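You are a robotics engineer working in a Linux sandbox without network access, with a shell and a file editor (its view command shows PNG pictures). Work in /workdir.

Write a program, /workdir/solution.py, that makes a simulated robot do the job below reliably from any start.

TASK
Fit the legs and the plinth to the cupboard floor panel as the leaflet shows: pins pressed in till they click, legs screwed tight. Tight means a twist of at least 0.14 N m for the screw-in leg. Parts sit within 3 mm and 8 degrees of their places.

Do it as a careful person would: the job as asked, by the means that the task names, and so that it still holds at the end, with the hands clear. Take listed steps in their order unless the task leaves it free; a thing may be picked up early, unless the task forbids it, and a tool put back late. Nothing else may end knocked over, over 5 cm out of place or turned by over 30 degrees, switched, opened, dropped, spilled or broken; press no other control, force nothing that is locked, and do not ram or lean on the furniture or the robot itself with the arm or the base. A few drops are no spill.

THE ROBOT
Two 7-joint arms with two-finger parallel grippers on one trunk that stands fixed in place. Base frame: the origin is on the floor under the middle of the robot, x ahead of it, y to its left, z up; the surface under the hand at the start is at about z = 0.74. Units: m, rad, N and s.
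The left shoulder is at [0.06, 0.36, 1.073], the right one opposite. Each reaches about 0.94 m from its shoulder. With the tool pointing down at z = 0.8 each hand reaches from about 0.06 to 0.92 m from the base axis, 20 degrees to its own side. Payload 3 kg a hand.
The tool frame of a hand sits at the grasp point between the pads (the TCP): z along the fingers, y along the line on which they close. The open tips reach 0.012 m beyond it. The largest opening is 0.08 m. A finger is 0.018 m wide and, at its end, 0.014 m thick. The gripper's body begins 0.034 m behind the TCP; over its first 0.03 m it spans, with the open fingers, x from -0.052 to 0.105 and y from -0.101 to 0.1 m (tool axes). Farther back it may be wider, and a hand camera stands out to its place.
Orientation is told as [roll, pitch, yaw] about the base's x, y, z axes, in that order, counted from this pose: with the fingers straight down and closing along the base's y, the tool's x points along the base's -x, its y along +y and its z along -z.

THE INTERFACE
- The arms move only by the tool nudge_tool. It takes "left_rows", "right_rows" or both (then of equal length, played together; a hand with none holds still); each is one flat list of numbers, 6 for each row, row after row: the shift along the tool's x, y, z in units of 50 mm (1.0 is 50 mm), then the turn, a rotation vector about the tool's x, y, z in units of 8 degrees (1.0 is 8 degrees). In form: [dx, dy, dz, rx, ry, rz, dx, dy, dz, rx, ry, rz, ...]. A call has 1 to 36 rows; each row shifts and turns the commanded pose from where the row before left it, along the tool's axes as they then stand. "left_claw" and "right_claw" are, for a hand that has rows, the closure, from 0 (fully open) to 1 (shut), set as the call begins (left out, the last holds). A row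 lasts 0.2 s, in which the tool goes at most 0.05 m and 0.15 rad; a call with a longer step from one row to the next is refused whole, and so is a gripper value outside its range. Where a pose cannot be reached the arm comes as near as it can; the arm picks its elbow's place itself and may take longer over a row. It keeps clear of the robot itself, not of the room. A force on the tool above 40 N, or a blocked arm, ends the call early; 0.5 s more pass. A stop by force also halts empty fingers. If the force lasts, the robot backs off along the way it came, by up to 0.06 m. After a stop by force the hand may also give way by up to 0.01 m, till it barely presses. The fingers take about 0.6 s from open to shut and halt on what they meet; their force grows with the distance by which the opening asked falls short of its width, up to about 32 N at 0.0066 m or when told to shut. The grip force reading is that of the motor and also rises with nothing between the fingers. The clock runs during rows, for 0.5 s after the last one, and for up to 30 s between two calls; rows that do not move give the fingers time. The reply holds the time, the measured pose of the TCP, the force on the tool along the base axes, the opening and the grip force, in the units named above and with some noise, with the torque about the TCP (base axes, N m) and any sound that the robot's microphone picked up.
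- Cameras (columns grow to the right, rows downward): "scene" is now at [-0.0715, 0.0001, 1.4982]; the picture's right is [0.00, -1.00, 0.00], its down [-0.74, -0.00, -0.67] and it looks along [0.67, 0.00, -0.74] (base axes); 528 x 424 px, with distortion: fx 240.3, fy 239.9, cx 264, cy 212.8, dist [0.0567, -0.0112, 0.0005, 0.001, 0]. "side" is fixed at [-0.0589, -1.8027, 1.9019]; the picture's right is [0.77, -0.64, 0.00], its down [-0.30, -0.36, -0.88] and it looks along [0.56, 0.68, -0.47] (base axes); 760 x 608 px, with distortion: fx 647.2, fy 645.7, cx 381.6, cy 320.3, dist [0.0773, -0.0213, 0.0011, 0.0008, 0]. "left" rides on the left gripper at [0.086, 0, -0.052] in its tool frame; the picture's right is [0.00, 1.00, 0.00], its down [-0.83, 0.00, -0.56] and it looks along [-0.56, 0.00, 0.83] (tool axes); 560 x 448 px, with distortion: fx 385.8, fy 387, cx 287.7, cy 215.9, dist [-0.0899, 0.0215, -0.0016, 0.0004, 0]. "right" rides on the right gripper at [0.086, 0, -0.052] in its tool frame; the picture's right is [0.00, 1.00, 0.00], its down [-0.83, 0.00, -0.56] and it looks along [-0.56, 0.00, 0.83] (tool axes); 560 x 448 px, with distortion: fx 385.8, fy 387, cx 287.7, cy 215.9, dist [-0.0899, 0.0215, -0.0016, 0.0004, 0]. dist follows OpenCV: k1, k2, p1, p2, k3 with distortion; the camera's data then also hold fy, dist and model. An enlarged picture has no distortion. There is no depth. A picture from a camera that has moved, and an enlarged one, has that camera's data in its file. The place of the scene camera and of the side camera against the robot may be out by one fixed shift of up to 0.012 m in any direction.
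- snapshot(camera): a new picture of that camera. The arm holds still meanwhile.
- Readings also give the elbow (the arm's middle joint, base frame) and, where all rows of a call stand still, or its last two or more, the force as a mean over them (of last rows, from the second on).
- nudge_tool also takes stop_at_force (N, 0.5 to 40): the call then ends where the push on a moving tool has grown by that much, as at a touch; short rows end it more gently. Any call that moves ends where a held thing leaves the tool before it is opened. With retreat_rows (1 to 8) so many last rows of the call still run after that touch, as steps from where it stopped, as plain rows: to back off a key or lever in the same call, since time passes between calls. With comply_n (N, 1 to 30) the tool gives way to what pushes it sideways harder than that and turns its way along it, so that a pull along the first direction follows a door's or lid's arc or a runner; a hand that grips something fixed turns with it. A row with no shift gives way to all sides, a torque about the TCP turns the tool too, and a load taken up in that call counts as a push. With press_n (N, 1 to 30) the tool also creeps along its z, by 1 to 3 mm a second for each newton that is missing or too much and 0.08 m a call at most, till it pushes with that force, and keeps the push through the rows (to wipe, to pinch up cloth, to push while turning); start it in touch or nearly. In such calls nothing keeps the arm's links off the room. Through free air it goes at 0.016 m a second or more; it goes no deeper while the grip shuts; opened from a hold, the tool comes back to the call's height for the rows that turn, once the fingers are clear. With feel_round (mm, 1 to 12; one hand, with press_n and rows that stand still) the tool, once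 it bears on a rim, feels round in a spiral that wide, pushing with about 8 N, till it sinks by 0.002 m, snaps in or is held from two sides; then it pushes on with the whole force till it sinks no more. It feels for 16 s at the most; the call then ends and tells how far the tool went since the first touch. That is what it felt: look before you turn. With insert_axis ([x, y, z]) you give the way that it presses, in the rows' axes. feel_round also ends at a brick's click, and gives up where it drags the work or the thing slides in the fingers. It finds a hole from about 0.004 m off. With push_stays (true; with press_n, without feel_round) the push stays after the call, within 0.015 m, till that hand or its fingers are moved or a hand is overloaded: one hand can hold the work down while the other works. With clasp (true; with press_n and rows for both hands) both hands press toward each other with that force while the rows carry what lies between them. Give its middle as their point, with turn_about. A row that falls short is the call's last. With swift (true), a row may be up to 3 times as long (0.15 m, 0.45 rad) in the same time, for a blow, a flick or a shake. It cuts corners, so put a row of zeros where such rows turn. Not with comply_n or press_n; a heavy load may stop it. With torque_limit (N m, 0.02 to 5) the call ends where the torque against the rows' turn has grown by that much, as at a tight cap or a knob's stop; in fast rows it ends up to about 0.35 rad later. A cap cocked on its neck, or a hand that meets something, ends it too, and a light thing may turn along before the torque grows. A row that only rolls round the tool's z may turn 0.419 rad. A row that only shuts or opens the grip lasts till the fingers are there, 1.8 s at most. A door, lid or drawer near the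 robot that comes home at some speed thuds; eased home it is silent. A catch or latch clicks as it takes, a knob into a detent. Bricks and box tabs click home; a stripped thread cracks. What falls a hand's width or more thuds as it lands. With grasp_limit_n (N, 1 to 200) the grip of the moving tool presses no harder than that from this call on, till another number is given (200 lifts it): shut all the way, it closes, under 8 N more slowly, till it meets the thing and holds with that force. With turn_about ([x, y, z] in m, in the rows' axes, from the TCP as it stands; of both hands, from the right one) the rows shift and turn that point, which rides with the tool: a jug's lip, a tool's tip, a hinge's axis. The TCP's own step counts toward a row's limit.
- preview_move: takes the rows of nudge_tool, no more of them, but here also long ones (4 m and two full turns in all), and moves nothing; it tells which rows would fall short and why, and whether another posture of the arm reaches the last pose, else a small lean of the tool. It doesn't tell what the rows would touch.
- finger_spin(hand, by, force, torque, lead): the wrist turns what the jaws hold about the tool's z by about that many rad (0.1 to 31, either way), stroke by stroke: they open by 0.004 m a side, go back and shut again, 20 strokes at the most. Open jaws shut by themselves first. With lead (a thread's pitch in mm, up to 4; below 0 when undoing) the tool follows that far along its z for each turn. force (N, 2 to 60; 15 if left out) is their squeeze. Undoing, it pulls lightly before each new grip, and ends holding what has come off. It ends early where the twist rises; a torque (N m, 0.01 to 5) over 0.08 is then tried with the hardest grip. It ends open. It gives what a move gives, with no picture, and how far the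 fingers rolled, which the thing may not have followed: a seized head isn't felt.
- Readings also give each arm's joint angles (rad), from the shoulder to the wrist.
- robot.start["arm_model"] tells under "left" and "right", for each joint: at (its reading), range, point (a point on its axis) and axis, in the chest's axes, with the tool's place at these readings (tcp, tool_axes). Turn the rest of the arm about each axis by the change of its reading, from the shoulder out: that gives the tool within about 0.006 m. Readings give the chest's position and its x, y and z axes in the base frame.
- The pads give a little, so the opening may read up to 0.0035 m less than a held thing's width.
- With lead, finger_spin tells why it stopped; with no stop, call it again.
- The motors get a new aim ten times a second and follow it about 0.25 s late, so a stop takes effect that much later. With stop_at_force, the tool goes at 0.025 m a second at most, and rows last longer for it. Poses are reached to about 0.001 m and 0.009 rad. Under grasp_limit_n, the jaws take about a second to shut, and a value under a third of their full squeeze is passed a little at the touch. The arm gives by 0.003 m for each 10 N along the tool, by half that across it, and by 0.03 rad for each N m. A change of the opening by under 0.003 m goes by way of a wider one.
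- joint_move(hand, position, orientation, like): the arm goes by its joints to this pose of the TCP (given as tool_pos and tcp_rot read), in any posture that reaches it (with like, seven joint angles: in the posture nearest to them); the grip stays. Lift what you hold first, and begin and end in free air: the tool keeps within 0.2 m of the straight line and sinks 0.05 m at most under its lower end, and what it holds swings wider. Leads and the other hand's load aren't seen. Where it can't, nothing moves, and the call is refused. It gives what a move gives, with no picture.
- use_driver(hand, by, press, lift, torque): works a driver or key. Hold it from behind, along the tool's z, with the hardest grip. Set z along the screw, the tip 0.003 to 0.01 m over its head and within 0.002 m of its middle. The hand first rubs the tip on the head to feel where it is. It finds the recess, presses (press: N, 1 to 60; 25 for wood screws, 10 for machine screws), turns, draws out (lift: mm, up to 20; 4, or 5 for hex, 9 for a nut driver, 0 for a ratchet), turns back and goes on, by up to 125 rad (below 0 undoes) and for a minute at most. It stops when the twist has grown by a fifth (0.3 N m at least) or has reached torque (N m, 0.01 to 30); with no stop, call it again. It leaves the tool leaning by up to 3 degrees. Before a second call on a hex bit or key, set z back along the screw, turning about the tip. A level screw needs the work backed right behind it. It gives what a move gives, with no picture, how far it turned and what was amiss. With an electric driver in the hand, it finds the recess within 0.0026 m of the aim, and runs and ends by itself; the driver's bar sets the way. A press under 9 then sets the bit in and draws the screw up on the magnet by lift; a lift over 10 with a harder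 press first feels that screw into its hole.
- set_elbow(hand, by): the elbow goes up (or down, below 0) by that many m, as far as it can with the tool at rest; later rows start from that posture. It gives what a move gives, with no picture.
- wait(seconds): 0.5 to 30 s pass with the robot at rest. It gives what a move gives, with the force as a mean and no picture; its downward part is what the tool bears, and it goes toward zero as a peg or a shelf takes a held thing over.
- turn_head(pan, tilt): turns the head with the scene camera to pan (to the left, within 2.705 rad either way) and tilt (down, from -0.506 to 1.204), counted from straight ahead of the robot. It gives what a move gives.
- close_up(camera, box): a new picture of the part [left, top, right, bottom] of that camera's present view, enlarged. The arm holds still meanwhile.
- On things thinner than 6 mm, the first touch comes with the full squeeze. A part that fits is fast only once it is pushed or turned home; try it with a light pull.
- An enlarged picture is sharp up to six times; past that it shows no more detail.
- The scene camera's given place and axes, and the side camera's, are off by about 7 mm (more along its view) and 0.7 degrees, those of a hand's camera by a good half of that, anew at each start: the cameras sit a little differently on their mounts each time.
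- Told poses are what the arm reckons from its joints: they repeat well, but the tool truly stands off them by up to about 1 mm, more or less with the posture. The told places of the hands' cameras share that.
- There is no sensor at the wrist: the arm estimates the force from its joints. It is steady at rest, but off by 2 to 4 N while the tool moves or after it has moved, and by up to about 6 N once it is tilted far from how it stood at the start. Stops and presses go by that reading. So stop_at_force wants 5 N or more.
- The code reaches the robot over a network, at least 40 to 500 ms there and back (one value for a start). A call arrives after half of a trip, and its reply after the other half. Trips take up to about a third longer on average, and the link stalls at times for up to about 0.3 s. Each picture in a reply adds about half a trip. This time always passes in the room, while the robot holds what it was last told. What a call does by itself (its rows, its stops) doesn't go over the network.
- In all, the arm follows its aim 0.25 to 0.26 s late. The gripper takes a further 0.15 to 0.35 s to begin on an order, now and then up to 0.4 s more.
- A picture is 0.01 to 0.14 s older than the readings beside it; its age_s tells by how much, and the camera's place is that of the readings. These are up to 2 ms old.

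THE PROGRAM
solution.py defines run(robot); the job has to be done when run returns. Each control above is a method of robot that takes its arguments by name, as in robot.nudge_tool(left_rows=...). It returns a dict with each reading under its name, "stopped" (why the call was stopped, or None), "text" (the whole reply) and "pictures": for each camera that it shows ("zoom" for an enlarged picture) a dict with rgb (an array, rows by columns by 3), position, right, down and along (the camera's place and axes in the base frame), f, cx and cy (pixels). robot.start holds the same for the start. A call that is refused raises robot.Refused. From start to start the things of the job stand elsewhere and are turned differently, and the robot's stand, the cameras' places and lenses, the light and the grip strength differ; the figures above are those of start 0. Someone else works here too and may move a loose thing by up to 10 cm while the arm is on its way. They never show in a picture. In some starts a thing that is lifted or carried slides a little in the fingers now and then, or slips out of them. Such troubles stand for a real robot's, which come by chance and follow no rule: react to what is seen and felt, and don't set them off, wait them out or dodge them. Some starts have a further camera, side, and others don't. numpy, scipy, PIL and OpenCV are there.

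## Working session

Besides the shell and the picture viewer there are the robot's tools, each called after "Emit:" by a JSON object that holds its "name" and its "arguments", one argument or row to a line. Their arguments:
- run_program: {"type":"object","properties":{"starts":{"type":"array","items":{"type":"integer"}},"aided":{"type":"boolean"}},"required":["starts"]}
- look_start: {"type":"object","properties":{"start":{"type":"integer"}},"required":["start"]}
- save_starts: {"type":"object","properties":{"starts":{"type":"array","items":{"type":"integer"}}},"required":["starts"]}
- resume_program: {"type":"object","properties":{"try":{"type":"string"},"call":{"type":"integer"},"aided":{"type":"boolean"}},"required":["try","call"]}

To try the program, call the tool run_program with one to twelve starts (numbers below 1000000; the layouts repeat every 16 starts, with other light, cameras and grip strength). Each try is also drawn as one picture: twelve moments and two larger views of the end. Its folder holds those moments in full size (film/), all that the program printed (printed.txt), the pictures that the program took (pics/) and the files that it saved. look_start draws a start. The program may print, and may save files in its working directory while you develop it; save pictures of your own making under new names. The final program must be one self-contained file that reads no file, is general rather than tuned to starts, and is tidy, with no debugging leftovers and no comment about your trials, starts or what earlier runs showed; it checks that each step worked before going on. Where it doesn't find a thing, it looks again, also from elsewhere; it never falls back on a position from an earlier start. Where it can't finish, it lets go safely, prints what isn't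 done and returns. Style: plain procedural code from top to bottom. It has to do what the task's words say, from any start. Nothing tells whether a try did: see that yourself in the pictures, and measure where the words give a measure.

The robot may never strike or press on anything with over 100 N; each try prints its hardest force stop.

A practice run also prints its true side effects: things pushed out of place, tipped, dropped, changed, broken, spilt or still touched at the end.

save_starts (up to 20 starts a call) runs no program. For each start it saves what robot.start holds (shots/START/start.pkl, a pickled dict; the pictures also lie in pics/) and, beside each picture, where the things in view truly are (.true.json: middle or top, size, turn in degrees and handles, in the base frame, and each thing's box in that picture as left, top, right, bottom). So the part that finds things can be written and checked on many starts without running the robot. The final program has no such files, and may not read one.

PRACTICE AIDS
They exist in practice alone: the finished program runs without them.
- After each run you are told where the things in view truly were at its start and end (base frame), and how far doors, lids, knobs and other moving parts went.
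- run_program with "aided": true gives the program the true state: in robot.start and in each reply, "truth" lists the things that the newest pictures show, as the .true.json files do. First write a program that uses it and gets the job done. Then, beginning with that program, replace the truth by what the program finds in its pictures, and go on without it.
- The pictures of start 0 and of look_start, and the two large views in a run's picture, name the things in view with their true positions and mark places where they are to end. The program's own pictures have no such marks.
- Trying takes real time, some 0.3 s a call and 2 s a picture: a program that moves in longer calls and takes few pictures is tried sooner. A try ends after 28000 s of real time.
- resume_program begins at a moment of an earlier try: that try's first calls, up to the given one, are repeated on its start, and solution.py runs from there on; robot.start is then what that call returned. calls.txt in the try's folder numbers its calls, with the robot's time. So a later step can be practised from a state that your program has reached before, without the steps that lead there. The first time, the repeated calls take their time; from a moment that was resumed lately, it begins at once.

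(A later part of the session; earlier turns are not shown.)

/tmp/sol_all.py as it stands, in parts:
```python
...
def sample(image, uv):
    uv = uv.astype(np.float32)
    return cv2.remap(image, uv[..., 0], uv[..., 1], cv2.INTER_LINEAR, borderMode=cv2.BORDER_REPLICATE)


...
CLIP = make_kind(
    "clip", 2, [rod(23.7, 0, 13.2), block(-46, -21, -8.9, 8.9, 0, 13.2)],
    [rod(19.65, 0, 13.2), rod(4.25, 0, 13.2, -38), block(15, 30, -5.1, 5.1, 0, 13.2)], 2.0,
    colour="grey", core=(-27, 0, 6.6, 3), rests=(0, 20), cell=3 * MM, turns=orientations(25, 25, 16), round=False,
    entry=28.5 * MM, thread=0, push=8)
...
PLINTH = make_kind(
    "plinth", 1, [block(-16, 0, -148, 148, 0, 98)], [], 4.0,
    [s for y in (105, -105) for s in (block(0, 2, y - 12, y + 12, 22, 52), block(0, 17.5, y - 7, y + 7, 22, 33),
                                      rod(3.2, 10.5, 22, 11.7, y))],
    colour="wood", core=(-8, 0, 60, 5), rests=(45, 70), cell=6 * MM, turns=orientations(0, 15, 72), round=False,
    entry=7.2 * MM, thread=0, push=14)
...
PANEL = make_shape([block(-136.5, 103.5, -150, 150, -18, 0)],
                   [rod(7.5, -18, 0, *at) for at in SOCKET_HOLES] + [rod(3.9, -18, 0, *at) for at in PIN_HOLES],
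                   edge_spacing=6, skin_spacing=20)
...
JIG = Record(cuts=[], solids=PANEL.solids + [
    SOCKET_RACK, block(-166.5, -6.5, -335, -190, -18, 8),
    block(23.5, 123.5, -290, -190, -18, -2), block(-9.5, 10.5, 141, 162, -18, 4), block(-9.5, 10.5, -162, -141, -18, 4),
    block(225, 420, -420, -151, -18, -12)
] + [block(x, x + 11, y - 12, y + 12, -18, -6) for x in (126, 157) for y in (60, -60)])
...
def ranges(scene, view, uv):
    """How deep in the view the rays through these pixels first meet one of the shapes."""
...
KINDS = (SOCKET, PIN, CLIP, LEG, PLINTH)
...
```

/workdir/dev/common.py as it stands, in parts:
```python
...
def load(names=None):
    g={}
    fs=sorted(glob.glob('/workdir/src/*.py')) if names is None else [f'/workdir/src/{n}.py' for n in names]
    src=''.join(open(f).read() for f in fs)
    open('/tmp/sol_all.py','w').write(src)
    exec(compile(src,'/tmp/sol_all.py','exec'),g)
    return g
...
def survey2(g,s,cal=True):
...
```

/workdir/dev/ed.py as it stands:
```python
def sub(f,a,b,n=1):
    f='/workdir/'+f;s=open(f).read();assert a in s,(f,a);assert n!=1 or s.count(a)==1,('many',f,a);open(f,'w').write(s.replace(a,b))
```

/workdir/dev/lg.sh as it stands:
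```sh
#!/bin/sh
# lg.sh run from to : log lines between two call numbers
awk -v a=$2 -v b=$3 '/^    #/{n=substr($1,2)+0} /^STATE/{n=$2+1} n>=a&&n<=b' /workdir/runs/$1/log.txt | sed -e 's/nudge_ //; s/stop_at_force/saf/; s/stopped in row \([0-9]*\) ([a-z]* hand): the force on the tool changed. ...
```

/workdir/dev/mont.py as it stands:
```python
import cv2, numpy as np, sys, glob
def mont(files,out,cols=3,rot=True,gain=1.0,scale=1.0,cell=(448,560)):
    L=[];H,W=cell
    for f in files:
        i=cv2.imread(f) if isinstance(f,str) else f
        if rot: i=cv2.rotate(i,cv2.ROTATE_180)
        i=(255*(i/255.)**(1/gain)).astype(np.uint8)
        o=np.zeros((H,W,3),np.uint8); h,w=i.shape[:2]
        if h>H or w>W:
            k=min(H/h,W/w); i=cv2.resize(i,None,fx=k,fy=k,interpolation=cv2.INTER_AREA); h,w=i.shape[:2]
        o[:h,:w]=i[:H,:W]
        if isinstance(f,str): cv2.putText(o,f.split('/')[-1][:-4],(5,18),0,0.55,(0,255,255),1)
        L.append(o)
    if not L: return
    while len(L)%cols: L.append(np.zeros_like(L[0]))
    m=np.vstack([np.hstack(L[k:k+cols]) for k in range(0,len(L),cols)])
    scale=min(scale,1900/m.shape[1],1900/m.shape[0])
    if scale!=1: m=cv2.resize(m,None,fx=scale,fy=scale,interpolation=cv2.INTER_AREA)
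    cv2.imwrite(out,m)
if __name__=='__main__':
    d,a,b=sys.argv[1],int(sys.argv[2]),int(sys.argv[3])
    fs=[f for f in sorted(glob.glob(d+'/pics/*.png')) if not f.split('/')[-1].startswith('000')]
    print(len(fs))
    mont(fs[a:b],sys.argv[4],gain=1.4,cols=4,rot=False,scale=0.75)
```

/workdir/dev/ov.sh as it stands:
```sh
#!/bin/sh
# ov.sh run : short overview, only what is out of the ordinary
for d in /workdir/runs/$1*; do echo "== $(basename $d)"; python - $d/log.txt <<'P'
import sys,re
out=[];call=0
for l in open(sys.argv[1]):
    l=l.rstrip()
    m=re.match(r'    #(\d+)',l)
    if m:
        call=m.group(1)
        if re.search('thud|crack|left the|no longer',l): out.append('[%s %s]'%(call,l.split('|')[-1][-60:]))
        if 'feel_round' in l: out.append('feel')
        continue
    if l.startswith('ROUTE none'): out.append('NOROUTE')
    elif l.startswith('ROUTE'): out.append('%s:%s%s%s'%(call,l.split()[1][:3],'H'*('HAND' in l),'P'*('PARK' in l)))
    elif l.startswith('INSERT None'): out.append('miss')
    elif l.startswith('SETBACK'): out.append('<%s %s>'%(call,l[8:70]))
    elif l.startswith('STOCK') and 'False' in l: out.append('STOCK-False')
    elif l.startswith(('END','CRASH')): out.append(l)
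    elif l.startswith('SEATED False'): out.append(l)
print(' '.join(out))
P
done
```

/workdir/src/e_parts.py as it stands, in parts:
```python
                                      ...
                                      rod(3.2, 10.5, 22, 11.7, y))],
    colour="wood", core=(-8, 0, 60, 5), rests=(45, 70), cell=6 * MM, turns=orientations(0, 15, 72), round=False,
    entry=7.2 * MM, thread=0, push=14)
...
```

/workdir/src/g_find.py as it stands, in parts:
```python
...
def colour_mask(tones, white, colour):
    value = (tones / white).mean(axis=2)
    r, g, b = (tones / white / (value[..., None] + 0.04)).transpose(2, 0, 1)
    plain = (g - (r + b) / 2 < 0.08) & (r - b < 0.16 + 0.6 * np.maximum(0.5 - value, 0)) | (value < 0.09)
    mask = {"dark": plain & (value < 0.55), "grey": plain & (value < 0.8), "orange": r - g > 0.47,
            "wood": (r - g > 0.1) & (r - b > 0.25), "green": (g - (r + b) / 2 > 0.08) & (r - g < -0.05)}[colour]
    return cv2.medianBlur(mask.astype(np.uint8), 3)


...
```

Emit:
{"name": "run_program", "arguments": {
  "starts": [16,17,18,19,20,21,22,23]
}}

```text
start 16: the program ran to its end; ended at 1870 s after 717 calls; force stops 0; side effects: unit plinth on the floor; picture: runs/019_start16/film.png
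truly, at the start (base frame, m): leg socket middle [0.475, 0.336, 0.767], turned -86.0 degrees; leg socket middle [0.448, 0.205, 0.768], turned -38.0 degrees; leg socket middle [0.583, 0.334, 0.767], turned -93.0 degrees; leg socket middle [0.657, 0.234, 0.764], turned 33.0 degrees; grey ring clip middle [0.718, 0.361, 0.747], turned -75.0 degrees; grey ring clip middle [0.778, 0.248, 0.747], turned -137.0 degrees; short oak plinth middle [0.747, 0.03, 0.789], turned -90.0 degrees; orange locking pin middle [0.713, -0.109, 0.747], turned -94.0 degrees; orange locking pin middle [0.835, 0.063, 0.754], turned 147.0 degrees; orange locking pin middle [0.465, -0.33, 0.754], turned 150.0 degrees; orange locking pin middle [0.773, -0.15, 0.754], turned 134.0 degrees; screw-in leg middle [0.439, -0.046, 0.784], turned -172.0 degrees; screw-in leg middle [0.46, -0.275, 0.789], turned -90.0 degrees; screw-in leg middle [0.435, 0.079, 0.784], turned 5.0 degrees; screw-in leg middle [0.608, -0.288, 0.784], turned 81.0 degrees; oil bottle middle [0.62, -0.403, 0.753], turned -86.0 degrees
truly, at the end (base frame, m): leg socket middle [0.539, 0.135, 0.769], turned -89.0 degrees; leg socket middle [0.539, -0.075, 0.769], turned -90.0 degrees; leg socket middle [0.644, 0.135, 0.769], turned 90.0 degrees; leg socket middle [0.644, -0.075, 0.769], turned 90.0 degrees; grey ring clip middle [0.533, 0.049, 0.765], turned 0.0 degrees; grey ring clip middle [0.518, 0.134, 0.77], turned -90.0 degrees; short oak plinth middle [0.301, 0.005, 0.049], turned 175.0 degrees; orange locking pin middle [0.567, 0.135, 0.761], turned 68.0 degrees; orange locking pin middle [0.616, -0.075, 0.761], turned 100.0 degrees; orange locking pin middle [0.567, -0.075, 0.761], turned -46.0 degrees; screw-in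 leg middle [0.439, -0.046, 0.784], turned -172.0 degrees; screw-in leg middle [0.735, -0.309, 0.784], turned 30.0 degrees; screw-in leg middle [0.435, 0.079, 0.784], turned 5.0 degrees; screw-in leg middle [0.608, -0.288, 0.784], turned 81.0 degrees; repair wax middle [0.46, -0.4, 0.751], turned -82.0 degrees; peg carton middle [0.54, -0.4, 0.753], turned -95.0 degrees
Setback: a socket isn't where it was
Setback: the right hand got no hold of a pin
Setback: the right hand got no hold of a pin
Setback: a plinth isn't where it was
Setback: a clip isn't where it was
Setback: a clip doesn't go into its place
Setback: a clip isn't where it was
Not done: 1 x clip
Not done: 4 x leg
Not done: 1 x plinth

start 17: the program ran to its end; ended at 876 s after 427 calls; force stops 0; side effects: none; picture: runs/019_start17/film.png
truly, at the start (base frame, m): leg socket middle [0.525, 0.286, 0.767], turned -86.0 degrees; leg socket middle [0.479, 0.112, 0.765], turned -73.0 degrees; leg socket middle [0.832, 0.209, 0.762], turned 39.0 degrees; leg socket middle [0.594, 0.148, 0.769], turned -103.0 degrees; grey ring clip middle [0.855, 0.299, 0.747], turned -93.0 degrees; grey ring clip middle [0.73, 0.188, 0.747], turned -142.0 degrees; short oak plinth middle [0.797, -0.02, 0.789], turned -90.0 degrees; orange locking pin middle [0.707, -0.123, 0.759], turned -41.0 degrees; orange locking pin middle [0.837, -0.243, 0.754], turned -87.0 degrees; orange locking pin middle [0.695, -0.345, 0.754], turned -178.0 degrees; screw-in leg middle [0.459, -0.189, 0.784], turned -141.0 degrees; screw-in leg middle [0.812, -0.341, 0.784], turned 79.0 degrees; screw-in leg middle [0.681, -0.187, 0.784], turned 47.0 degrees; screw-in leg middle [0.6, -0.325, 0.789], turned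 -90.0 degrees; repair wax middle [0.51, -0.45, 0.751], turned -82.0 degrees; peg carton middle [0.59, -0.45, 0.753], turned -95.0 degrees
truly, at the end (base frame, m): leg socket middle [0.694, 0.085, 0.769], turned 90.0 degrees; leg socket middle [0.59, -0.126, 0.769], turned -90.0 degrees; leg socket middle [0.694, -0.125, 0.769], turned 90.0 degrees; leg socket middle [0.589, 0.085, 0.769], turned -90.0 degrees; grey ring clip middle [0.57, -0.125, 0.77], turned -93.0 degrees; grey ring clip middle [0.568, 0.084, 0.77], turned -90.0 degrees; short oak plinth middle [0.581, 0.24, 0.805], turned 30.0 degrees; orange locking pin middle [0.666, -0.125, 0.761], turned 153.0 degrees; orange locking pin middle [0.666, 0.085, 0.761], turned -62.0 degrees; orange locking pin middle [0.617, 0.085, 0.762], turned -147.0 degrees; orange locking pin middle [0.617, -0.125, 0.761], turned -147.0 degrees; screw-in leg middle [0.459, -0.189, 0.784], turned -141.0 degrees; screw-in leg middle [0.743, -0.361, 0.784], turned 50.0 degrees; screw-in leg middle [0.502, -0.278, 0.81], turned -45.0 degrees; screw-in leg middle [0.6, -0.325, 0.789], turned -90.0 degrees; oil bottle middle [0.67, -0.453, 0.753], turned -86.0 degrees
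Setback: a plinth isn't where it was
Setback: a clip isn't where it was
CRASH

start 18: the program ran to its end; ended at 489 s after 224 calls; force stops 2, the hardest at 40 N; side effects: unit pin2 is still touched; picture: runs/019_start18/film.png
truly, at the start (base frame, m): leg socket middle [0.475, 0.336, 0.767], turned -86.0 degrees; leg socket middle [0.437, 0.131, 0.767], turned -76.0 degrees; leg socket middle [0.583, 0.334, 0.767], turned -93.0 degrees; leg socket middle [0.582, 0.249, 0.767], turned -84.0 degrees; grey ring clip middle [0.767, 0.367, 0.747], turned 165.0 degrees; grey ring clip middle [0.766, 0.27, 0.747], turned -73.0 degrees; short oak plinth middle [0.747, 0.03, 0.789], turned -90.0 degrees; orange locking pin middle [0.77, -0.276, 0.754], turned 70.0 degrees; orange locking pin middle [0.702, 0.031, 0.754], turned -176.0 degrees; screw-in leg middle [0.46, -0.188, 0.789], turned -90.0 degrees; screw-in leg middle [0.46, -0.275, 0.789], turned -90.0 degrees; screw-in leg middle [0.442, -0.053, 0.784], turned 83.0 degrees; screw-in leg middle [0.634, -0.299, 0.784], turned 167.0 degrees; peg carton middle [0.54, -0.4, 0.753], turned -95.0 degrees; repair wax middle [0.46, -0.4, 0.751], turned -82.0 degrees; oil bottle middle [0.62, -0.403, 0.753], turned -86.0 degrees
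truly, at the end (base frame, m): leg socket middle [0.643, -0.075, 0.77], turned 90.0 degrees; leg socket middle [0.54, -0.076, 0.769], turned -90.0 degrees; leg socket middle [0.539, 0.135, 0.769], turned -90.0 degrees; leg socket middle [0.643, 0.135, 0.769], turned 90.0 degrees; grey ring clip middle [0.767, 0.367, 0.747], turned 165.0 degrees; grey ring clip middle [0.766, 0.27, 0.747], turned -73.0 degrees; short oak plinth middle [0.747, 0.03, 0.789], turned -90.0 degrees; orange locking pin middle [0.616, -0.075, 0.761], turned 105.0 degrees; orange locking pin middle [0.702, 0.031, 0.754], turned -176.0 degrees; screw-in leg middle [0.46, -0.188, 0.789], turned -90.0 degrees; screw-in leg middle [0.46, -0.275, 0.789], turned -90.0 degrees; screw-in leg middle [0.442, -0.053, 0.784], turned 83.0 degrees; screw-in leg middle [0.634, -0.299, 0.784], turned 167.0 degrees; oil bottle middle [0.62, -0.403, 0.753], turned -86.0 degrees; peg carton middle [0.54, -0.4, 0.753], turned -95.0 degrees; touch-up pen middle [0.695, -0.403, 0.748], turned -97.0 degrees
truly, parts that move: spares box right front ear turns from 90 (shut) to 0 (open) degrees: -0 at the start, -0 to -0 on the way, -0 at the end
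Setback: a socket has slipped out of the left hand
CRASH

start 19: the program ran to its end; ended at 550 s after 251 calls; force stops 0; side effects: none; picture: runs/019_start19/film.png
truly, at the start (base frame, m): leg socket middle [0.525, 0.286, 0.767], turned -86.0 degrees; leg socket middle [0.525, 0.197, 0.767], turned -95.0 degrees; leg socket middle [0.633, 0.284, 0.767], turned -93.0 degrees; leg socket middle [0.632, 0.199, 0.767], turned -84.0 degrees; grey ring clip middle [0.761, 0.229, 0.747], turned 131.0 degrees; grey ring clip middle [0.864, 0.205, 0.747], turned 180.0 degrees; short oak plinth middle [0.797, -0.02, 0.789], turned -90.0 degrees; orange locking pin middle [0.516, -0.32, 0.759], turned -9.0 degrees; orange locking pin middle [0.733, -0.196, 0.754], turned 71.0 degrees; orange locking pin middle [0.47, -0.101, 0.754], turned 24.0 degrees; screw-in leg middle [0.487, -0.159, 0.784], turned -171.0 degrees; screw-in leg middle [0.469, -0.038, 0.784], turned -107.0 degrees; screw-in leg middle [0.48, 0.065, 0.784], turned 50.0 degrees; screw-in leg middle [0.746, -0.341, 0.784], turned 99.0 degrees; peg carton middle [0.59, -0.45, 0.753], turned -95.0 degrees; repair wax middle [0.51, -0.45, 0.751], turned -82.0 degrees
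truly, at the end (base frame, m): leg socket middle [0.694, -0.125, 0.769], turned 91.0 degrees; leg socket middle [0.589, -0.125, 0.769], turned -90.0 degrees; leg socket middle [0.694, 0.085, 0.769], turned 91.0 degrees; leg socket middle [0.59, 0.085, 0.769], turned -90.0 degrees; grey ring clip middle [0.761, 0.229, 0.747], turned 131.0 degrees; grey ring clip middle [0.864, 0.205, 0.747], turned 180.0 degrees; short oak plinth middle [0.797, -0.02, 0.789], turned -90.0 degrees; orange locking pin middle [0.617, -0.125, 0.761], turned -145.0 degrees; orange locking pin middle [0.666, -0.125, 0.761], turned 4.0 degrees; orange locking pin middle [0.542, -0.241, 0.78], turned 84.0 degrees; screw-in leg middle [0.487, -0.159, 0.784], turned -171.0 degrees; screw-in leg middle [0.469, -0.038, 0.784], turned -107.0 degrees; screw-in leg middle [0.48, 0.065, 0.784], turned 50.0 degrees; screw-in leg middle [0.746, -0.341, 0.784], turned 99.0 degrees; repair wax middle [0.512, -0.45, 0.751], turned -82.0 degrees; peg carton middle [0.59, -0.45, 0.753], turned -95.0 degrees
Setback: the right hand doesn't reach its aim
Setback: the right hand doesn't reach its aim
Setback: the right hand doesn't reach its aim
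Setback: the right hand doesn't reach its aim
Setback: the right hand doesn't reach its aim
Setback: the right hand doesn't reach its aim
Setback: the right hand doesn't reach its aim
Not done: 2 x pin
Not done: 2 x clip
Not done: 4 x leg
Not done: 1 x plinth

start 20: the program ran to its end; ended at 1335 s after 538 calls; force stops 0; side effects: none; picture: runs/019_start20/film.png
truly, at the start (base frame, m): leg socket middle [0.405, 0.201, 0.763], turned -162.0 degrees; leg socket middle [0.531, 0.108, 0.769], turned -47.0 degrees; leg socket middle [0.664, 0.158, 0.764], turned 65.0 degrees; leg socket middle [0.43, -0.048, 0.764], turned -142.0 degrees; grey ring clip middle [0.791, 0.16, 0.747], turned 57.0 degrees; grey ring clip middle [0.803, 0.28, 0.747], turned 104.0 degrees; short oak plinth middle [0.747, -0.07, 0.789], turned -90.0 degrees; orange locking pin middle [0.439, -0.435, 0.754], turned 107.0 degrees; orange locking pin middle [0.695, -0.244, 0.747], turned 175.0 degrees; orange locking pin middle [0.402, -0.265, 0.754], turned -9.0 degrees; orange locking pin middle [0.806, -0.009, 0.754], turned -172.0 degrees; screw-in leg middle [0.432, -0.181, 0.784], turned -56.0 degrees; screw-in leg middle [0.46, -0.375, 0.789], turned -90.0 degrees; screw-in leg middle [0.55, -0.288, 0.789], turned -90.0 degrees; screw-in leg middle [0.605, -0.37, 0.784], turned -51.0 degrees; peg carton middle [0.54, -0.5, 0.753], turned -95.0 degrees
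truly, at the end (base frame, m): leg socket middle [0.539, -0.175, 0.769], turned -89.0 degrees; leg socket middle [0.539, 0.035, 0.769], turned -90.0 degrees; leg socket middle [0.643, 0.035, 0.769], turned 90.0 degrees; leg socket middle [0.644, -0.175, 0.769], turned 91.0 degrees; grey ring clip middle [0.518, 0.034, 0.77], turned -90.0 degrees; grey ring clip middle [0.519, -0.176, 0.77], turned -89.0 degrees; short oak plinth middle [0.499, 0.098, 0.783], turned 17.0 degrees; orange locking pin middle [0.567, -0.175, 0.762], turned -129.0 degrees; orange locking pin middle [0.567, 0.035, 0.761], turned 27.0 degrees; orange locking pin middle [0.616, -0.175, 0.761], turned 44.0 degrees; orange locking pin middle [0.616, 0.035, 0.761], turned -32.0 degrees; screw-in leg middle [0.432, -0.181, 0.784], turned -56.0 degrees; screw-in leg middle [0.46, -0.375, 0.789], turned -90.0 degrees; screw-in leg middle [0.55, -0.288, 0.789], turned -90.0 degrees; screw-in leg middle [0.605, -0.37, 0.784], turned -51.0 degrees; repair wax middle [0.46, -0.5, 0.751], turned -82.0 degrees
Setback: a plinth isn't where it was
Setback: a clip isn't where it was
Not done: 1 x clip
Not done: 4 x leg
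Not done: 1 x plinth

start 21: the program ran to its end; ended at 1396 s after 557 calls; force stops 0; side effects: none; picture: runs/019_start21/film.png
truly, at the start (base frame, m): leg socket middle [0.454, 0.366, 0.761], turned -8.0 degrees; leg socket middle [0.525, 0.247, 0.767], turned -95.0 degrees; leg socket middle [0.48, 0.144, 0.762], turned 49.0 degrees; leg socket middle [0.481, 0.04, 0.765], turned -47.0 degrees; grey ring clip middle [0.811, 0.36, 0.747], turned -80.0 degrees; grey ring clip middle [0.736, 0.256, 0.747], turned 17.0 degrees; short oak plinth middle [0.86, 0.051, 0.789], turned 100.0 degrees; orange locking pin middle [0.746, -0.272, 0.754], turned -120.0 degrees; orange locking pin middle [0.771, -0.075, 0.754], turned 132.0 degrees; orange locking pin middle [0.654, -0.162, 0.754], turned -146.0 degrees; orange locking pin middle [0.835, -0.175, 0.747], turned -81.0 degrees; screw-in leg middle [0.57, -0.123, 0.781], turned -151.0 degrees; screw-in leg middle [0.51, -0.275, 0.789], turned -90.0 degrees; screw-in leg middle [0.477, -0.079, 0.784], turned -97.0 degrees; screw-in leg middle [0.656, -0.286, 0.784], turned 52.0 degrees; peg carton middle [0.59, -0.4, 0.753], turned -95.0 degrees
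truly, at the end (base frame, m): leg socket middle [0.59, -0.075, 0.769], turned -91.0 degrees; leg socket middle [0.694, 0.135, 0.769], turned 90.0 degrees; leg socket middle [0.59, 0.135, 0.769], turned -89.0 degrees; leg socket middle [0.693, -0.075, 0.769], turned 91.0 degrees; grey ring clip middle [0.568, -0.075, 0.77], turned -91.0 degrees; grey ring clip middle [0.57, 0.135, 0.77], turned -91.0 degrees; short oak plinth middle [0.86, 0.051, 0.789], turned 100.0 degrees; orange locking pin middle [0.617, -0.075, 0.762], turned -128.0 degrees; orange locking pin middle [0.666, -0.075, 0.761], turned 143.0 degrees; orange locking pin middle [0.666, 0.135, 0.762], turned -175.0 degrees; screw-in leg middle [0.48, 0.048, 0.784], turned -63.0 degrees; screw-in leg middle [0.51, -0.275, 0.789], turned -90.0 degrees; screw-in leg middle [0.477, -0.079, 0.784], turned -97.0 degrees; screw-in leg middle [0.656, -0.286, 0.784], turned 52.0 degrees; repair wax middle [0.51, -0.4, 0.751], turned -82.0 degrees; spares box right front ear middle [0.534, -0.551, 0.741], turned to -0.0 degrees (shut 90.0, open 0.0)
truly, parts that move: spares box right front ear turns from 90 (shut) to 0 (open) degrees: -0 at the start, -0 to -0 on the way, -0 at the end
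Setback: a clip isn't where it was
Setback: a clip isn't where it was
Not done: 1 x clip
Not done: 4 x leg
Not done: 1 x plinth

start 22: the program ran to its end; ended at 1282 s after 524 calls; force stops 0; side effects: none; picture: runs/019_start22/film.png
truly, at the start (base frame, m): leg socket middle [0.475, 0.436, 0.767], turned -86.0 degrees; leg socket middle [0.43, 0.257, 0.761], turned 156.0 degrees; leg socket middle [0.58, 0.492, 0.762], turned -10.0 degrees; leg socket middle [0.638, 0.301, 0.769], turned 36.0 degrees; grey ring clip middle [0.698, 0.452, 0.747], turned -76.0 degrees; grey ring clip middle [0.784, 0.362, 0.747], turned -158.0 degrees; short oak plinth middle [0.747, 0.13, 0.789], turned -90.0 degrees; orange locking pin middle [0.792, 0.206, 0.754], turned 57.0 degrees; orange locking pin middle [0.611, -0.082, 0.754], turned -133.0 degrees; orange locking pin middle [0.744, -0.052, 0.754], turned 24.0 degrees; orange locking pin middle [0.816, 0.046, 0.754], turned 48.0 degrees; screw-in leg middle [0.545, -0.017, 0.776], turned 29.0 degrees; screw-in leg middle [0.609, -0.21, 0.784], turned 83.0 degrees; screw-in leg middle [0.736, -0.205, 0.784], turned 14.0 degrees; screw-in leg middle [0.417, 0.051, 0.784], turned 157.0 degrees; oil bottle middle [0.62, -0.303, 0.753], turned -86.0 degrees
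truly, at the end (base frame, m): leg socket middle [0.539, 0.235, 0.769], turned -91.0 degrees; leg socket middle [0.644, 0.025, 0.769], turned 90.0 degrees; leg socket middle [0.539, 0.025, 0.769], turned -90.0 degrees; leg socket middle [0.644, 0.235, 0.769], turned 90.0 degrees; grey ring clip middle [0.698, 0.452, 0.747], turned -76.0 degrees; grey ring clip middle [0.518, 0.024, 0.77], turned -90.0 degrees; short oak plinth middle [0.551, 0.433, 0.773], turned 179.0 degrees; orange locking pin middle [0.567, 0.235, 0.761], turned -104.0 degrees; orange locking pin middle [0.616, 0.025, 0.761], turned 27.0 degrees; orange locking pin middle [0.616, 0.235, 0.761], turned 157.0 degrees; orange locking pin middle [0.567, 0.025, 0.761], turned 29.0 degrees; screw-in leg middle [0.472, -0.131, 0.81], turned -116.0 degrees; screw-in leg middle [0.609, -0.21, 0.784], turned 83.0 degrees; screw-in leg middle [0.736, -0.205, 0.784], turned 14.0 degrees; screw-in leg middle [0.417, 0.051, 0.784], turned 157.0 degrees; spares box right front ear middle [0.484, -0.451, 0.741], turned to -0.0 degrees (shut 90.0, open 0.0)
truly, parts that move: spares box right front ear turns from 90 (shut) to 0 (open) degrees: -0 at the start, -0 to -0 on the way, -0 at the end
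Setback: a plinth isn't where it was
Setback: something has been moved
Not done: 1 x clip
Not done: 4 x leg
Not done: 1 x plinth

start 23: the program ran to its end; ended at 1076 s after 482 calls; force stops 2, the hardest at 56 N; side effects: none; picture: runs/019_start23/film.png
truly, at the start (base frame, m): leg socket middle [0.646, 0.079, 0.769], turned 129.0 degrees; leg socket middle [0.424, 0.089, 0.761], turned 88.0 degrees; leg socket middle [0.578, 0.36, 0.761], turned 10.0 degrees; leg socket middle [0.582, 0.199, 0.767], turned -84.0 degrees; grey ring clip middle [0.696, 0.219, 0.747], turned -55.0 degrees; grey ring clip middle [0.803, 0.228, 0.747], turned -68.0 degrees; short oak plinth middle [0.747, -0.02, 0.789], turned -90.0 degrees; orange locking pin middle [0.815, -0.072, 0.754], turned 157.0 degrees; orange locking pin middle [0.589, -0.378, 0.754], turned -8.0 degrees; orange locking pin middle [0.478, -0.381, 0.754], turned 37.0 degrees; orange locking pin middle [0.644, -0.372, 0.754], turned 165.0 degrees; screw-in leg middle [0.46, -0.238, 0.789], turned -90.0 degrees; screw-in leg middle [0.46, -0.325, 0.789], turned -90.0 degrees; screw-in leg middle [0.55, -0.238, 0.789], turned -90.0 degrees; screw-in leg middle [0.395, -0.133, 0.784], turned 153.0 degrees; repair wax middle [0.46, -0.45, 0.751], turned -82.0 degrees
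truly, at the end (base frame, m): leg socket middle [0.643, 0.085, 0.769], turned 90.0 degrees; leg socket middle [0.643, -0.125, 0.769], turned 90.0 degrees; leg socket middle [0.539, -0.125, 0.769], turned -90.0 degrees; leg socket middle [0.54, 0.085, 0.769], turned -90.0 degrees; grey ring clip middle [0.691, 0.181, 0.747], turned 180.0 degrees; grey ring clip middle [0.52, 0.085, 0.77], turned -90.0 degrees; short oak plinth middle [0.538, 0.241, 0.805], turned 34.0 degrees; orange locking pin middle [0.567, -0.125, 0.761], turned -6.0 degrees; orange locking pin middle [0.616, -0.125, 0.761], turned -79.0 degrees; orange locking pin middle [0.567, 0.085, 0.762], turned -54.0 degrees; orange locking pin middle [0.616, 0.085, 0.761], turned -13.0 degrees; screw-in leg middle [0.46, -0.238, 0.789], turned -90.0 degrees; screw-in leg middle [0.46, -0.325, 0.789], turned -90.0 degrees; screw-in leg middle [0.55, -0.238, 0.789], turned -90.0 degrees; screw-in leg middle [0.395, -0.133, 0.784], turned 153.0 degrees; repair wax middle [0.46, -0.45, 0.751], turned -82.0 degrees
Setback: a plinth isn't where it was
Setback: the left hand was stopped on its way: stopped in row 5 (left hand): the force on the tool passed its limit at 40 N (the readings are from after the stop); the commanded pose is now the measured one
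Setback: a clip isn't where it was
Setback: the left hand was stopped on its way: stopped in row 2 (left hand): the force on the tool passed its limit at 56 N (the readings are from after the stop); the commanded pose is now the measured one
Setback: a clip doesn't go into its place
Setback: the clip isn't seen properly in the left hand
Setback: a clip doesn't go into its place
Not done: 2 x clip
Not done: 4 x leg
Not done: 1 x plinth
```

```bash
cd /workdir; dev/ov.sh 019 | cut -c1-900; for s in 17 18; do grep -A30 '^CRASH' runs/019_start$s/log.txt | grep -v '^\s*[~^]*$' | tail -9 | cut -c1-200; done
```

```text
== 019_start16
52:soc 78:soc 100:soc <104 a socket isn't where it was> 113:soc 137:soc 162:pin feel miss feel miss feel 208:pin <217 the right hand got no hold of a pin> 225:pin <236 the right hand got no hold of a pin> 244:legP 262:pin feel 288:pliP <307 a plinth isn't where it was> STOCK-False STOCK-False 322:pin feel 348:pinP 365:pinP 384:pinH feel 426:cli <454 a clip isn't where it was> STOCK-False STOCK-False 469:cli [483 2.1,104.8,78.1 t0.1 y30.6) F [1.2 1.4 0.9] o46.4 heard: thud] feel miss feel miss feel miss <508 a clip doesn't go into its place> <517 a clip isn't where it was> STOCK-False STOCK-False NOROUTE STOCK-False NOROUTE STOCK-False 638:cli NOROUTE STOCK-False END real 1895 cpu 486 calls 717
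== 019_start17
51:soc 75:soc feel 98:soc 122:socP 144:legP 163:pinP 187:soc 215:pin feel 237:pin feel feel 260:legP 277:pin feel 300:pliP <320 a plinth isn't where it was> STOCK-False STOCK-False 335:pin feel 356:cli 381:cli feel <409 a clip isn't where it was> STOCK-False CRASH Traceback (most recent call last): END real 900 cpu 154 calls 427
== 019_start18
52:soc 77:soc 102:soc [119 ng left the tool; the commanded pose is now the measured one] feel <120 a socket has slipped out of the left hand> 129:soc 153:soc 178:pin feel miss feel miss feel feel CRASH Traceback (most recent call last): END real 514 cpu 77 calls 224
== 019_start19
51:soc feel 77:soc 101:soc 125:soc feel 149:pin feel 172:pin feel 193:pinP 213:pin <217 the right hand doesn't reach its aim> 220:pin <223 the right hand doesn't reach its aim> 226:pin <229 the right hand doesn't reach its aim> 232:pin <235 the right hand doesn't reach its aim> 238:pin <241 the right hand doesn't reach its aim> 244:pin <247 the right hand doesn't reach its aim> <251 the right hand doesn't reach its aim> END real 550 cpu 96 calls 251
== 019_start20
53:soc 78:soc 100:soc feel miss feel 136:soc 160:pin feel 186:pin feel 210:pliP <228 a plinth isn't where it was> STOCK-False STOCK-False 244:pin feel 268:pinH feel 309:cli 333:cli <358 a clip isn't where it was> STOCK-False STOCK-False NOROUTE STOCK-False NOROUTE STOCK-False NOROUTE STOCK-False END real 1450 cpu 435 calls 538
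== 019_start21
52:soc 77:soc feel 101:soc feel 131:legP 152:soc feel 177:pin feel feel 207:pin 227:pin feel 251:pinP 269:pinH feel feel 310:cli feel 338:cli <363 a clip isn't where it was> 373:cli <375 a clip isn't where it was> STOCK-False STOCK-False NOROUTE STOCK-False NOROUTE STOCK-False NOROUTE STOCK-False END real 1397 cpu 337 calls 557
== 019_start22
53:soc 76:soc 98:soc 120:legHP 162:soc 184:pin feel 210:pin feel 235:pliP <255 a plinth isn't where it was> STOCK-False STOCK-False 270:pin feel 295:pin feel 318:cli <319 something has been moved> STOCK-False STOCK-False 334:cli NOROUTE STOCK-False NOROUTE STOCK-False NOROUTE STOCK-False END real 1396 cpu 390 calls 524
== 019_start23
52:soc 77:soc 99:soc 128:soc 154:pin feel 178:pin feel 200:pin feel 224:pliP <245 a plinth isn't where it was> STOCK-False STOCK-False 260:pin feel 285:cli <289 the left hand was stopped on its way: stopped in row 5 (left h> 292:cli <316 a clip isn't where it was> STOCK-False STOCK-False 331:cli <338 the left hand was stopped on its way: stopped in row 2 (left h> STOCK-False STOCK-False 352:cli feel miss feel miss feel miss <392 a clip doesn't go into its place> 400:cli feel miss <423 the clip isn't seen properly in the left hand> 435:cli feel miss feel miss feel miss <471 a clip doesn't go into its place> END real 1221 cpu 245 calls 482
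  File "solution.py", line 1115, in take_stock
    found = find_parts(world, kinds, views, area) if views and any(missing(world, k) for k in kinds) else []
  File "solution.py", line 880, in find_parts
    seen = [t for k in kinds for t in best_sighting(k, cores, views, things + found, rock)]
  File "solution.py", line 819, in best_sighting
    poses = [T for some in starts if len(some) for T in fit_outlines(kind, np.array(some), windows, rock)]
  File "solution.py", line 751, in fit_outlines
    step = -np.linalg.solve(weighted @ slopes + damping, weighted @ gaps[..., None])[..., 0]
    thing.fitted = press_home(arm, target)
  File "solution.py", line 1741, in press_home
    heard = press(arm, 30) + press(arm, 30)
  File "solution.py", line 1930, in g
    if after: after(r, *a, **k)
  File "solution.py", line 1959, in <lambda>
    wrap('press', None, lambda r, arm, *a, **k: say('  held at', P(arm.held.pose)))
AttributeError: 'NoneType' object has no attribute 'pose'
END real 514 cpu 77 calls 224
```

```bash
cd /workdir; dev/lg.sh 019_start17 300 321 170 | grep -v 'refit plinth grade 0.9'; for r in 16:307 20:228 22:255 23:245; do dev/lg.sh 019_start${r%:*} ${r#*:} ${r#*:} 170 | head -1; done; cat dev/sh.py
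```

```text
#300 589s r rows=6 (24.7,103.5,62.5 t2.1 y-178.9) F [-0.5 0.2 -0.3] o20.8 
STATE 300
ROUTE plinth (154.8,0.1,-18.1 t0.2 y0.0) left c5.7 tool (146.8,0.1,70.9 t20.0 y-90.0) mis19 w16 PARK -> (-59.6,259.4,-1.2 t0.0 y120.0) real 623 cpu 93
#301 594s r rows=19 (-293.7,-399.5,292.1 t0.5 y179.8) F [-0.1 0.7 -0.5] o20.8 
#302 599s l rows=18 claw=0.71 (146.0,15.2,183.4 t20.0 y-89.9) F [ 0.7 0.4 -0.5] o22.7 
#304 601s l rows=6 (146.7,15.6,113.5 t20.0 y-89.9) F [ 0.2 -1.5 -0.2] o22.7 
#306 602s l rows=2 (146.7,15.6,113.5 t20.0 y-89.9) F [ 0.6 -1.3 -0.3] o22.7 
#307 604s l rows=4 saf=9 (147.5,2.1,78.9 t20.0 y-89.9) F [ 2.1 -2.6 -0.8] o22.7 
#308 606s l rows=2 saf=9 (147.2,0.1,71.1 t20.0 y-89.9) F [ 0.2 -0.1 -0.5] o22.7 
#309 607s l rows=1 claw=1.0 (147.4,0.2,71.1 t20.0 y-89.9) F [0.4 0.5 0.3] o15.8 
#310 608s l rows=4 saf=16 (146.9,0.6,102.1 t20.0 y-89.9) F [-0.9 -1.4 -4.8] o15.8 
#311 610s l rows=4 (146.8,-0.2,133.2 t20.0 y-89.9) F [ 0.8 0.3 -4. ] o15.8 
 grip [-29.8 -8.4 83.4] axis [ 34.2 0.3 -94. ]
#313 618s l rows=36 (-44.2,238.5,202.9 t18.3 y45.2) F [ 0.8 -1.8 -2. ] o15.8 
#314 620s l rows=8 (-55.8,252.7,102.7 t20.1 y30.0) F [ 0.2 -1.2 -4.9] o15.8 
 refit plinth grade 0.40 (-60.0,260.2,13.8 t0.1 y119.9) moved [ 0.3 0. 0.1 0.1 -0.1 -0. ]
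 refit plinth grade 0.41 (-59.6,260.4,13.6 t0.6 y119.9) moved [ 1.3 0. 0.7 0.1 -0.6 -0. ]
 refit plinth grade 0.31 (-58.2,259.6,10.7 t2.2 y120.1) moved [-2.9 0.3 -3.8 -0.5 2.1 -0.5]
 refit plinth grade 0.39 (-59.5,260.4,13.5 t0.7 y119.9) moved [-3.4 0. 0.8 0.1 -0.7 -0. ]
 refit plinth grade 0.41 (-59.7,260.4,13.6 t0.4 y119.9) moved [ 6. 0. 0.6 0.1 -0.4 -0. ]
 refit plinth grade 0.41 (-59.6,260.4,13.5 t0.5 y119.9) moved [ 1.2 0. 0.7 0.1 -15.5 -0. ]
 refit plinth grade 0.32 (-72.3,253.3,16.2 t5.8 y119.6) moved [-4.1 -0.1 -3.6 0. 9.3 0.2]
 grip [-29.6 -8.5 83.5] axis [ 34.3 0.5 -93.9]
#316 622s l rows=2 (-56.9,251.8,95.3 t20.1 y30.1) F [-0.6 -0.1 -4.7] o15.8 
#317 624s l rows=4 saf=5 (-55.4,251.9,86.6 t20.1 y30.0) F [ 1.3 -0.8 0. ] o15.8 STOP row 4
#318 624s l rows=1 (-55.8,252.1,88.0 t20.1 y30.0) F [-0.9 -1.6 -2.1] o15.8 
#319 626s l rows=2 claw=0.7 (-55.8,252.1,88.0 t20.1 y30.1) F [ 0.1 -1.4 0.8] o23.9 
#320 628s l rows=6 (-69.4,244.9,129.8 t20.1 y30.0) F [-0.3 -0.2 -1.2] o23.9 
 refit plinth grade 0.16 (-59.7,259.3,-1.3 t0.0 y120.0) moved [-0.1 -0. -0.1 0. 0. -0. ]
FORGET plinth (-59.1,259.6,-0.6 t0.0 y119.9)
SETBACK a plinth isn't where it was
#307 715s l rows=6 (-55.0,254.1,133.6 t0.8 y-150.2) F [0.6 1.8 0.8] o23.9 
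#228 492s r rows=6 (-56.9,252.9,130.6 t0.5 y30.0) F [ 0. 0.7 -0.8] o23.9 
#255 527s l rows=6 (-40.4,248.8,131.4 t1.0 y-0.0) F [ 0.3 -1.4 -0.4] o24.0 
#245 474s l rows=6 (-65.9,245.1,130.7 t15.4 y-147.3) F [-2.4 -1.2 -1.4] o23.9 
import sys,glob
from mont import mont
run=sys.argv[1];fs=[]
for a in sys.argv[2:]:
    if '-' in a:
        lo,hi=map(int,a.split('-'));fs+=[f for f in sorted(glob.glob(f'/workdir/runs/{run}/dbg/*.jpg')) if lo<=int(f.split('/')[-1].split('_')[0])<=hi]
    else: fs+=sorted(glob.glob(f'/workdir/runs/{run}/dbg/{int(a):03d}_*.jpg'))
mont(fs,'/workdir/v/o.png',cols=min(4,len(fs)),rot=False,scale=0.7 if len(fs)>3 else 1)
```

```bash
cd /workdir/dev; python - <<'E'
import glob
from mont import mont
fs=[]
for r,n in (('019_start17',315),('019_start17',321),('019_start22',256),('019_start17',409),('019_start21',363),('019_start16',454)):
    fs+=sorted(glob.glob(f'/workdir/runs/{r}/dbg/{n:03d}_*.jpg')+glob.glob(f'/workdir/runs/{r}/dbg/{n+1:03d}_*.jpg'))[-1:]
print(fs)
mont(fs,'/workdir/v/o.png',cols=3,rot=False,scale=0.8)
E
```

```text
['/workdir/runs/019_start17/dbg/315_plinth0.jpg', '/workdir/runs/019_start17/dbg/321_plinth0.jpg', '/workdir/runs/019_start22/dbg/256_plinth0.jpg', '/workdir/runs/019_start17/dbg/410_clip1.jpg', '/workdir/runs/019_start21/dbg/364_clip1.jpg', '/workdir/runs/019_start16/dbg/455_clip1.jpg']
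```

View /workdir/v/o.png

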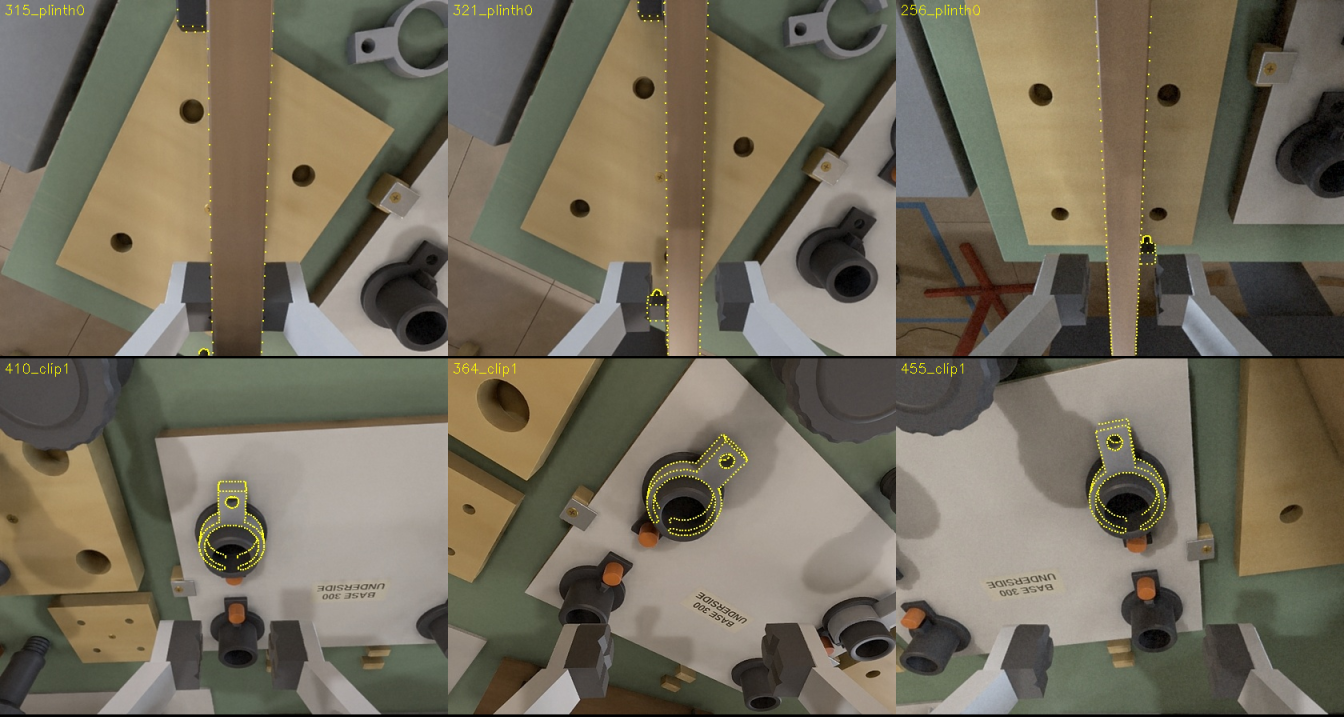

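```bash
cd /workdir/dev; export OMP_NUM_THREADS=1 OPENBLAS_NUM_THREADS=1; cat > t_col.py <<'E'
from common import *
g=load();globals().update(g)
K={k.name:k for k in KINDS}
for s in range(16,32):
    arms,views=survey2(g,s);th,edge=pickle.load(open(f'w/things{s}.pkl','rb'))
    things=[(K[n],T) for n,T,gr in th];pl=[x for x in things if x[0] is PLINTH][0];cl=[x for x in things if x[0] is CLIP]
    A={'pl':[],'rack':[],'clip':[],'panel':[]}
    for v in views:
        uv=np.stack(np.meshgrid(np.arange(4,556,4),np.arange(4,444,4)),-1)
        allr=ranges(things+[(JIG,np.eye(4)),(v.fingers,v.tool)],v,uv);t=sample(v.tones,uv)/v.arm.white
        for n,sc in (('pl',[(PLINTH.body,pl[1])]),('rack',[(Record(solids=JIG.solids[1:4],cuts=[]),np.eye(4))]),('clip',cl),('panel',[(Record(solids=PANEL.solids,cuts=[]),np.eye(4))])):
            d=ranges(sc,v,uv);m=ndimage.binary_erosion((d<9)&(abs(d-allr)<1e-6),iterations=1);A[n].append(t[m])
    o=[]
    for n in ('pl','rack'):
        t=np.vstack(A[n]);val=t.mean(1);r,gg,b=(t/(val[:,None]+0.04)).T
        h=np.degrees(np.arctan2(gg-b,r-gg));o.append('%s hue %s'%(n,np.percentile(h,[2,10,50,90,98]).round()))
    for n in ('clip','panel'):
        t=np.vstack(A[n]);val=t.mean(1);r,gg,b=(t/(val[:,None]+0.04)).T
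        o.append('%s v %s rb %s'%(n,np.percentile(val,[3,50,97]).round(2),np.percentile(r-b,[5,50,95]).round(2)))
    print(s,' | '.join(o))
E
python t_col.py
```

```text
16 pl hue [38. 40. 44. 55. 63.] | rack hue [54. 58. 61. 64. 76.] | clip v [0.13 0.43 0.64] rb [-0.13 -0.05  0.06] | panel v [0.66 1.   1.16] rb [-0.03  0.    0.05]
17 pl hue [38. 40. 43. 52. 59.] | rack hue [56. 59. 62. 66. 73.] | clip v [0.17 0.42 0.72] rb [-0.16 -0.08  0.01] | panel v [0.7  1.   1.18] rb [-0.02  0.    0.06]
18 pl hue [37. 39. 43. 51. 58.] | rack hue [56. 59. 61. 65. 71.] | clip v [0.13 0.38 0.57] rb [-0.13 -0.07 -0.01] | panel v [0.68 0.99 1.17] rb [-0.03  0.    0.04]
19 pl hue [38. 41. 45. 54. 62.] | rack hue [58. 61. 63. 65. 71.] | clip v [0.23 0.54 0.79] rb [-0.18 -0.14 -0.06] | panel v [0.66 0.99 1.18] rb [-0.02 -0.    0.04]
20 pl hue [39. 41. 44. 52. 58.] | rack hue [58. 61. 63. 65. 73.] | clip v [0.21 0.49 0.63] rb [-0.15 -0.12 -0.03] | panel v [0.74 0.99 1.2 ] rb [-0.04 -0.    0.04]
21 pl hue [40. 42. 45. 50. 60.] | rack hue [56. 59. 63. 67. 71.] | clip v [0.14 0.44 0.71] rb [-0.13 -0.06  0.05] | panel v [0.6  1.   1.14] rb [-0.02  0.    0.06]
22 pl hue [37. 40. 44. 50. 57.] | rack hue [54. 60. 63. 67. 71.] | clip v [0.13 0.37 0.71] rb [-0.14 -0.06  0.05] | panel v [0.48 1.01 1.19] rb [-0.02 -0.    0.09]
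23 pl hue [39. 41. 44. 51. 56.] | rack hue [58. 60. 63. 65. 69.] | clip v [0.19 0.45 0.7 ] rb [-0.18 -0.1  -0.04] | panel v [0.64 1.01 1.18] rb [-0.02  0.    0.04]
24 pl hue [38. 40. 44. 52. 60.] | rack hue [58. 60. 62. 64. 73.] | clip v [0.21 0.46 0.72] rb [-0.18 -0.11 -0.05] | panel v [0.72 1.   1.17] rb [-0.02  0.    0.06]
25 pl hue [36. 39. 44. 49. 57.] | rack hue [58. 61. 63. 66. 68.] | clip v [0.15 0.46 0.71] rb [-0.13 -0.09 -0.01] | panel v [0.61 1.   1.12] rb [-0.02  0.    0.05]
26 pl hue [38. 40. 44. 54. 60.] | rack hue [56. 59. 63. 65. 72.] | clip v [0.17 0.42 0.61] rb [-0.14 -0.08  0.01] | panel v [0.7  0.99 1.18] rb [-0.03 -0.    0.04]
27 pl hue [37. 40. 44. 51. 59.] | rack hue [58. 59. 62. 67. 71.] | clip v [0.15 0.41 0.58] rb [-0.18 -0.08  0.04] | panel v [0.7  1.   1.14] rb [-0.02  0.    0.04]
28 pl hue [37. 40. 44. 49. 57.] | rack hue [58. 60. 62. 65. 69.] | clip v [0.2  0.44 0.64] rb [-0.13 -0.08 -0.02] | panel v [0.72 1.   1.17] rb [-0.02  0.    0.04]
29 pl hue [40. 42. 45. 54. 61.] | rack hue [57. 60. 63. 68. 75.] | clip v [0.11 0.39 0.68] rb [-0.18 -0.05  0.23] | panel v [0.67 1.02 1.29] rb [-0.06 -0.01  0.08]
30 pl hue [38. 40. 43. 50. 57.] | rack hue [56. 59. 61. 63. 67.] | clip v [0.18 0.45 0.64] rb [-0.14 -0.09 -0.04] | panel v [0.7  0.99 1.13] rb [-0.01  0.    0.04]
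31 pl hue [37. 39. 42. 52. 60.] | rack hue [57. 59. 62. 65. 70.] | clip v [0.19 0.43 0.65] rb [-0.14 -0.09 -0.01] | panel v [0.72 1.   1.15] rb [-0.02  0.    0.04]
```

```bash
cd /workdir/dev; export OMP_NUM_THREADS=1 OPENBLAS_NUM_THREADS=1; cat t_refit.py; python - <<'E'
from ed import sub
sub('src/g_find.py','''"wood": (r - g > 0.1) & (r - b > 0.25), "green"''','''"oak": (r - g > 0.1) & (r - b > 0.25) & (g - b < 1.43 * (r - g)),
            "green"''')
sub('src/e_parts.py','colour="wood"','colour="oak"')
E
ls ../runs/019*/dbg/*refit.pkl | wc -l
```

```text
import sys,glob,os
os.chdir('/tmp')
src=''.join(open(f).read() for f in sorted(glob.glob('/workdir/src/*.py')))
exec(src); exec(open('/workdir/dev/trace.py').read().split('def wrap(')[0])
GT=None
class U2(Uk):
    def persistent_load(s,n): return None if n in('robot','grasps') else Uk.persistent_load(s,n)
def load(f):
    world,thing,T,views,frame,spreads=U2(open(f,'rb')).load()
    for v in views: v.tones=cv2.GaussianBlur(v.rgb.astype(np.float32),(0,0),0.8)
    return world,thing,T,views,frame,spreads
if __name__=='__main__':
  _l=likeness; _f=fit_pose; got={}
  def likeness(*a): got['l']=_l(*a); return got['l']
  def fit_pose(*a): r=_f(*a); got['e']=r[1]; return r
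  for run in sys.argv[1:]:
    for f in sorted(glob.glob(f'/workdir/runs/{run}_refit.pkl')):
        world,thing,T,views,frame,spreads=load(f); got['l']=(0,0)
        if any(a.held is thing for a in world.arms): T=thing.pose; spreads=(0.7,0.7,0.7,0.3,1,1)
        R,g=refit(world,thing,T,views,frame,spreads)
        print(f[-13:-10],thing.kind.name,'held' if any(a.held is thing for a in world.arms) else '',len(views),'g %.2f e %.2f alike %.2f shown %.2f'%(g,got['e'],*got['l']))
37
```

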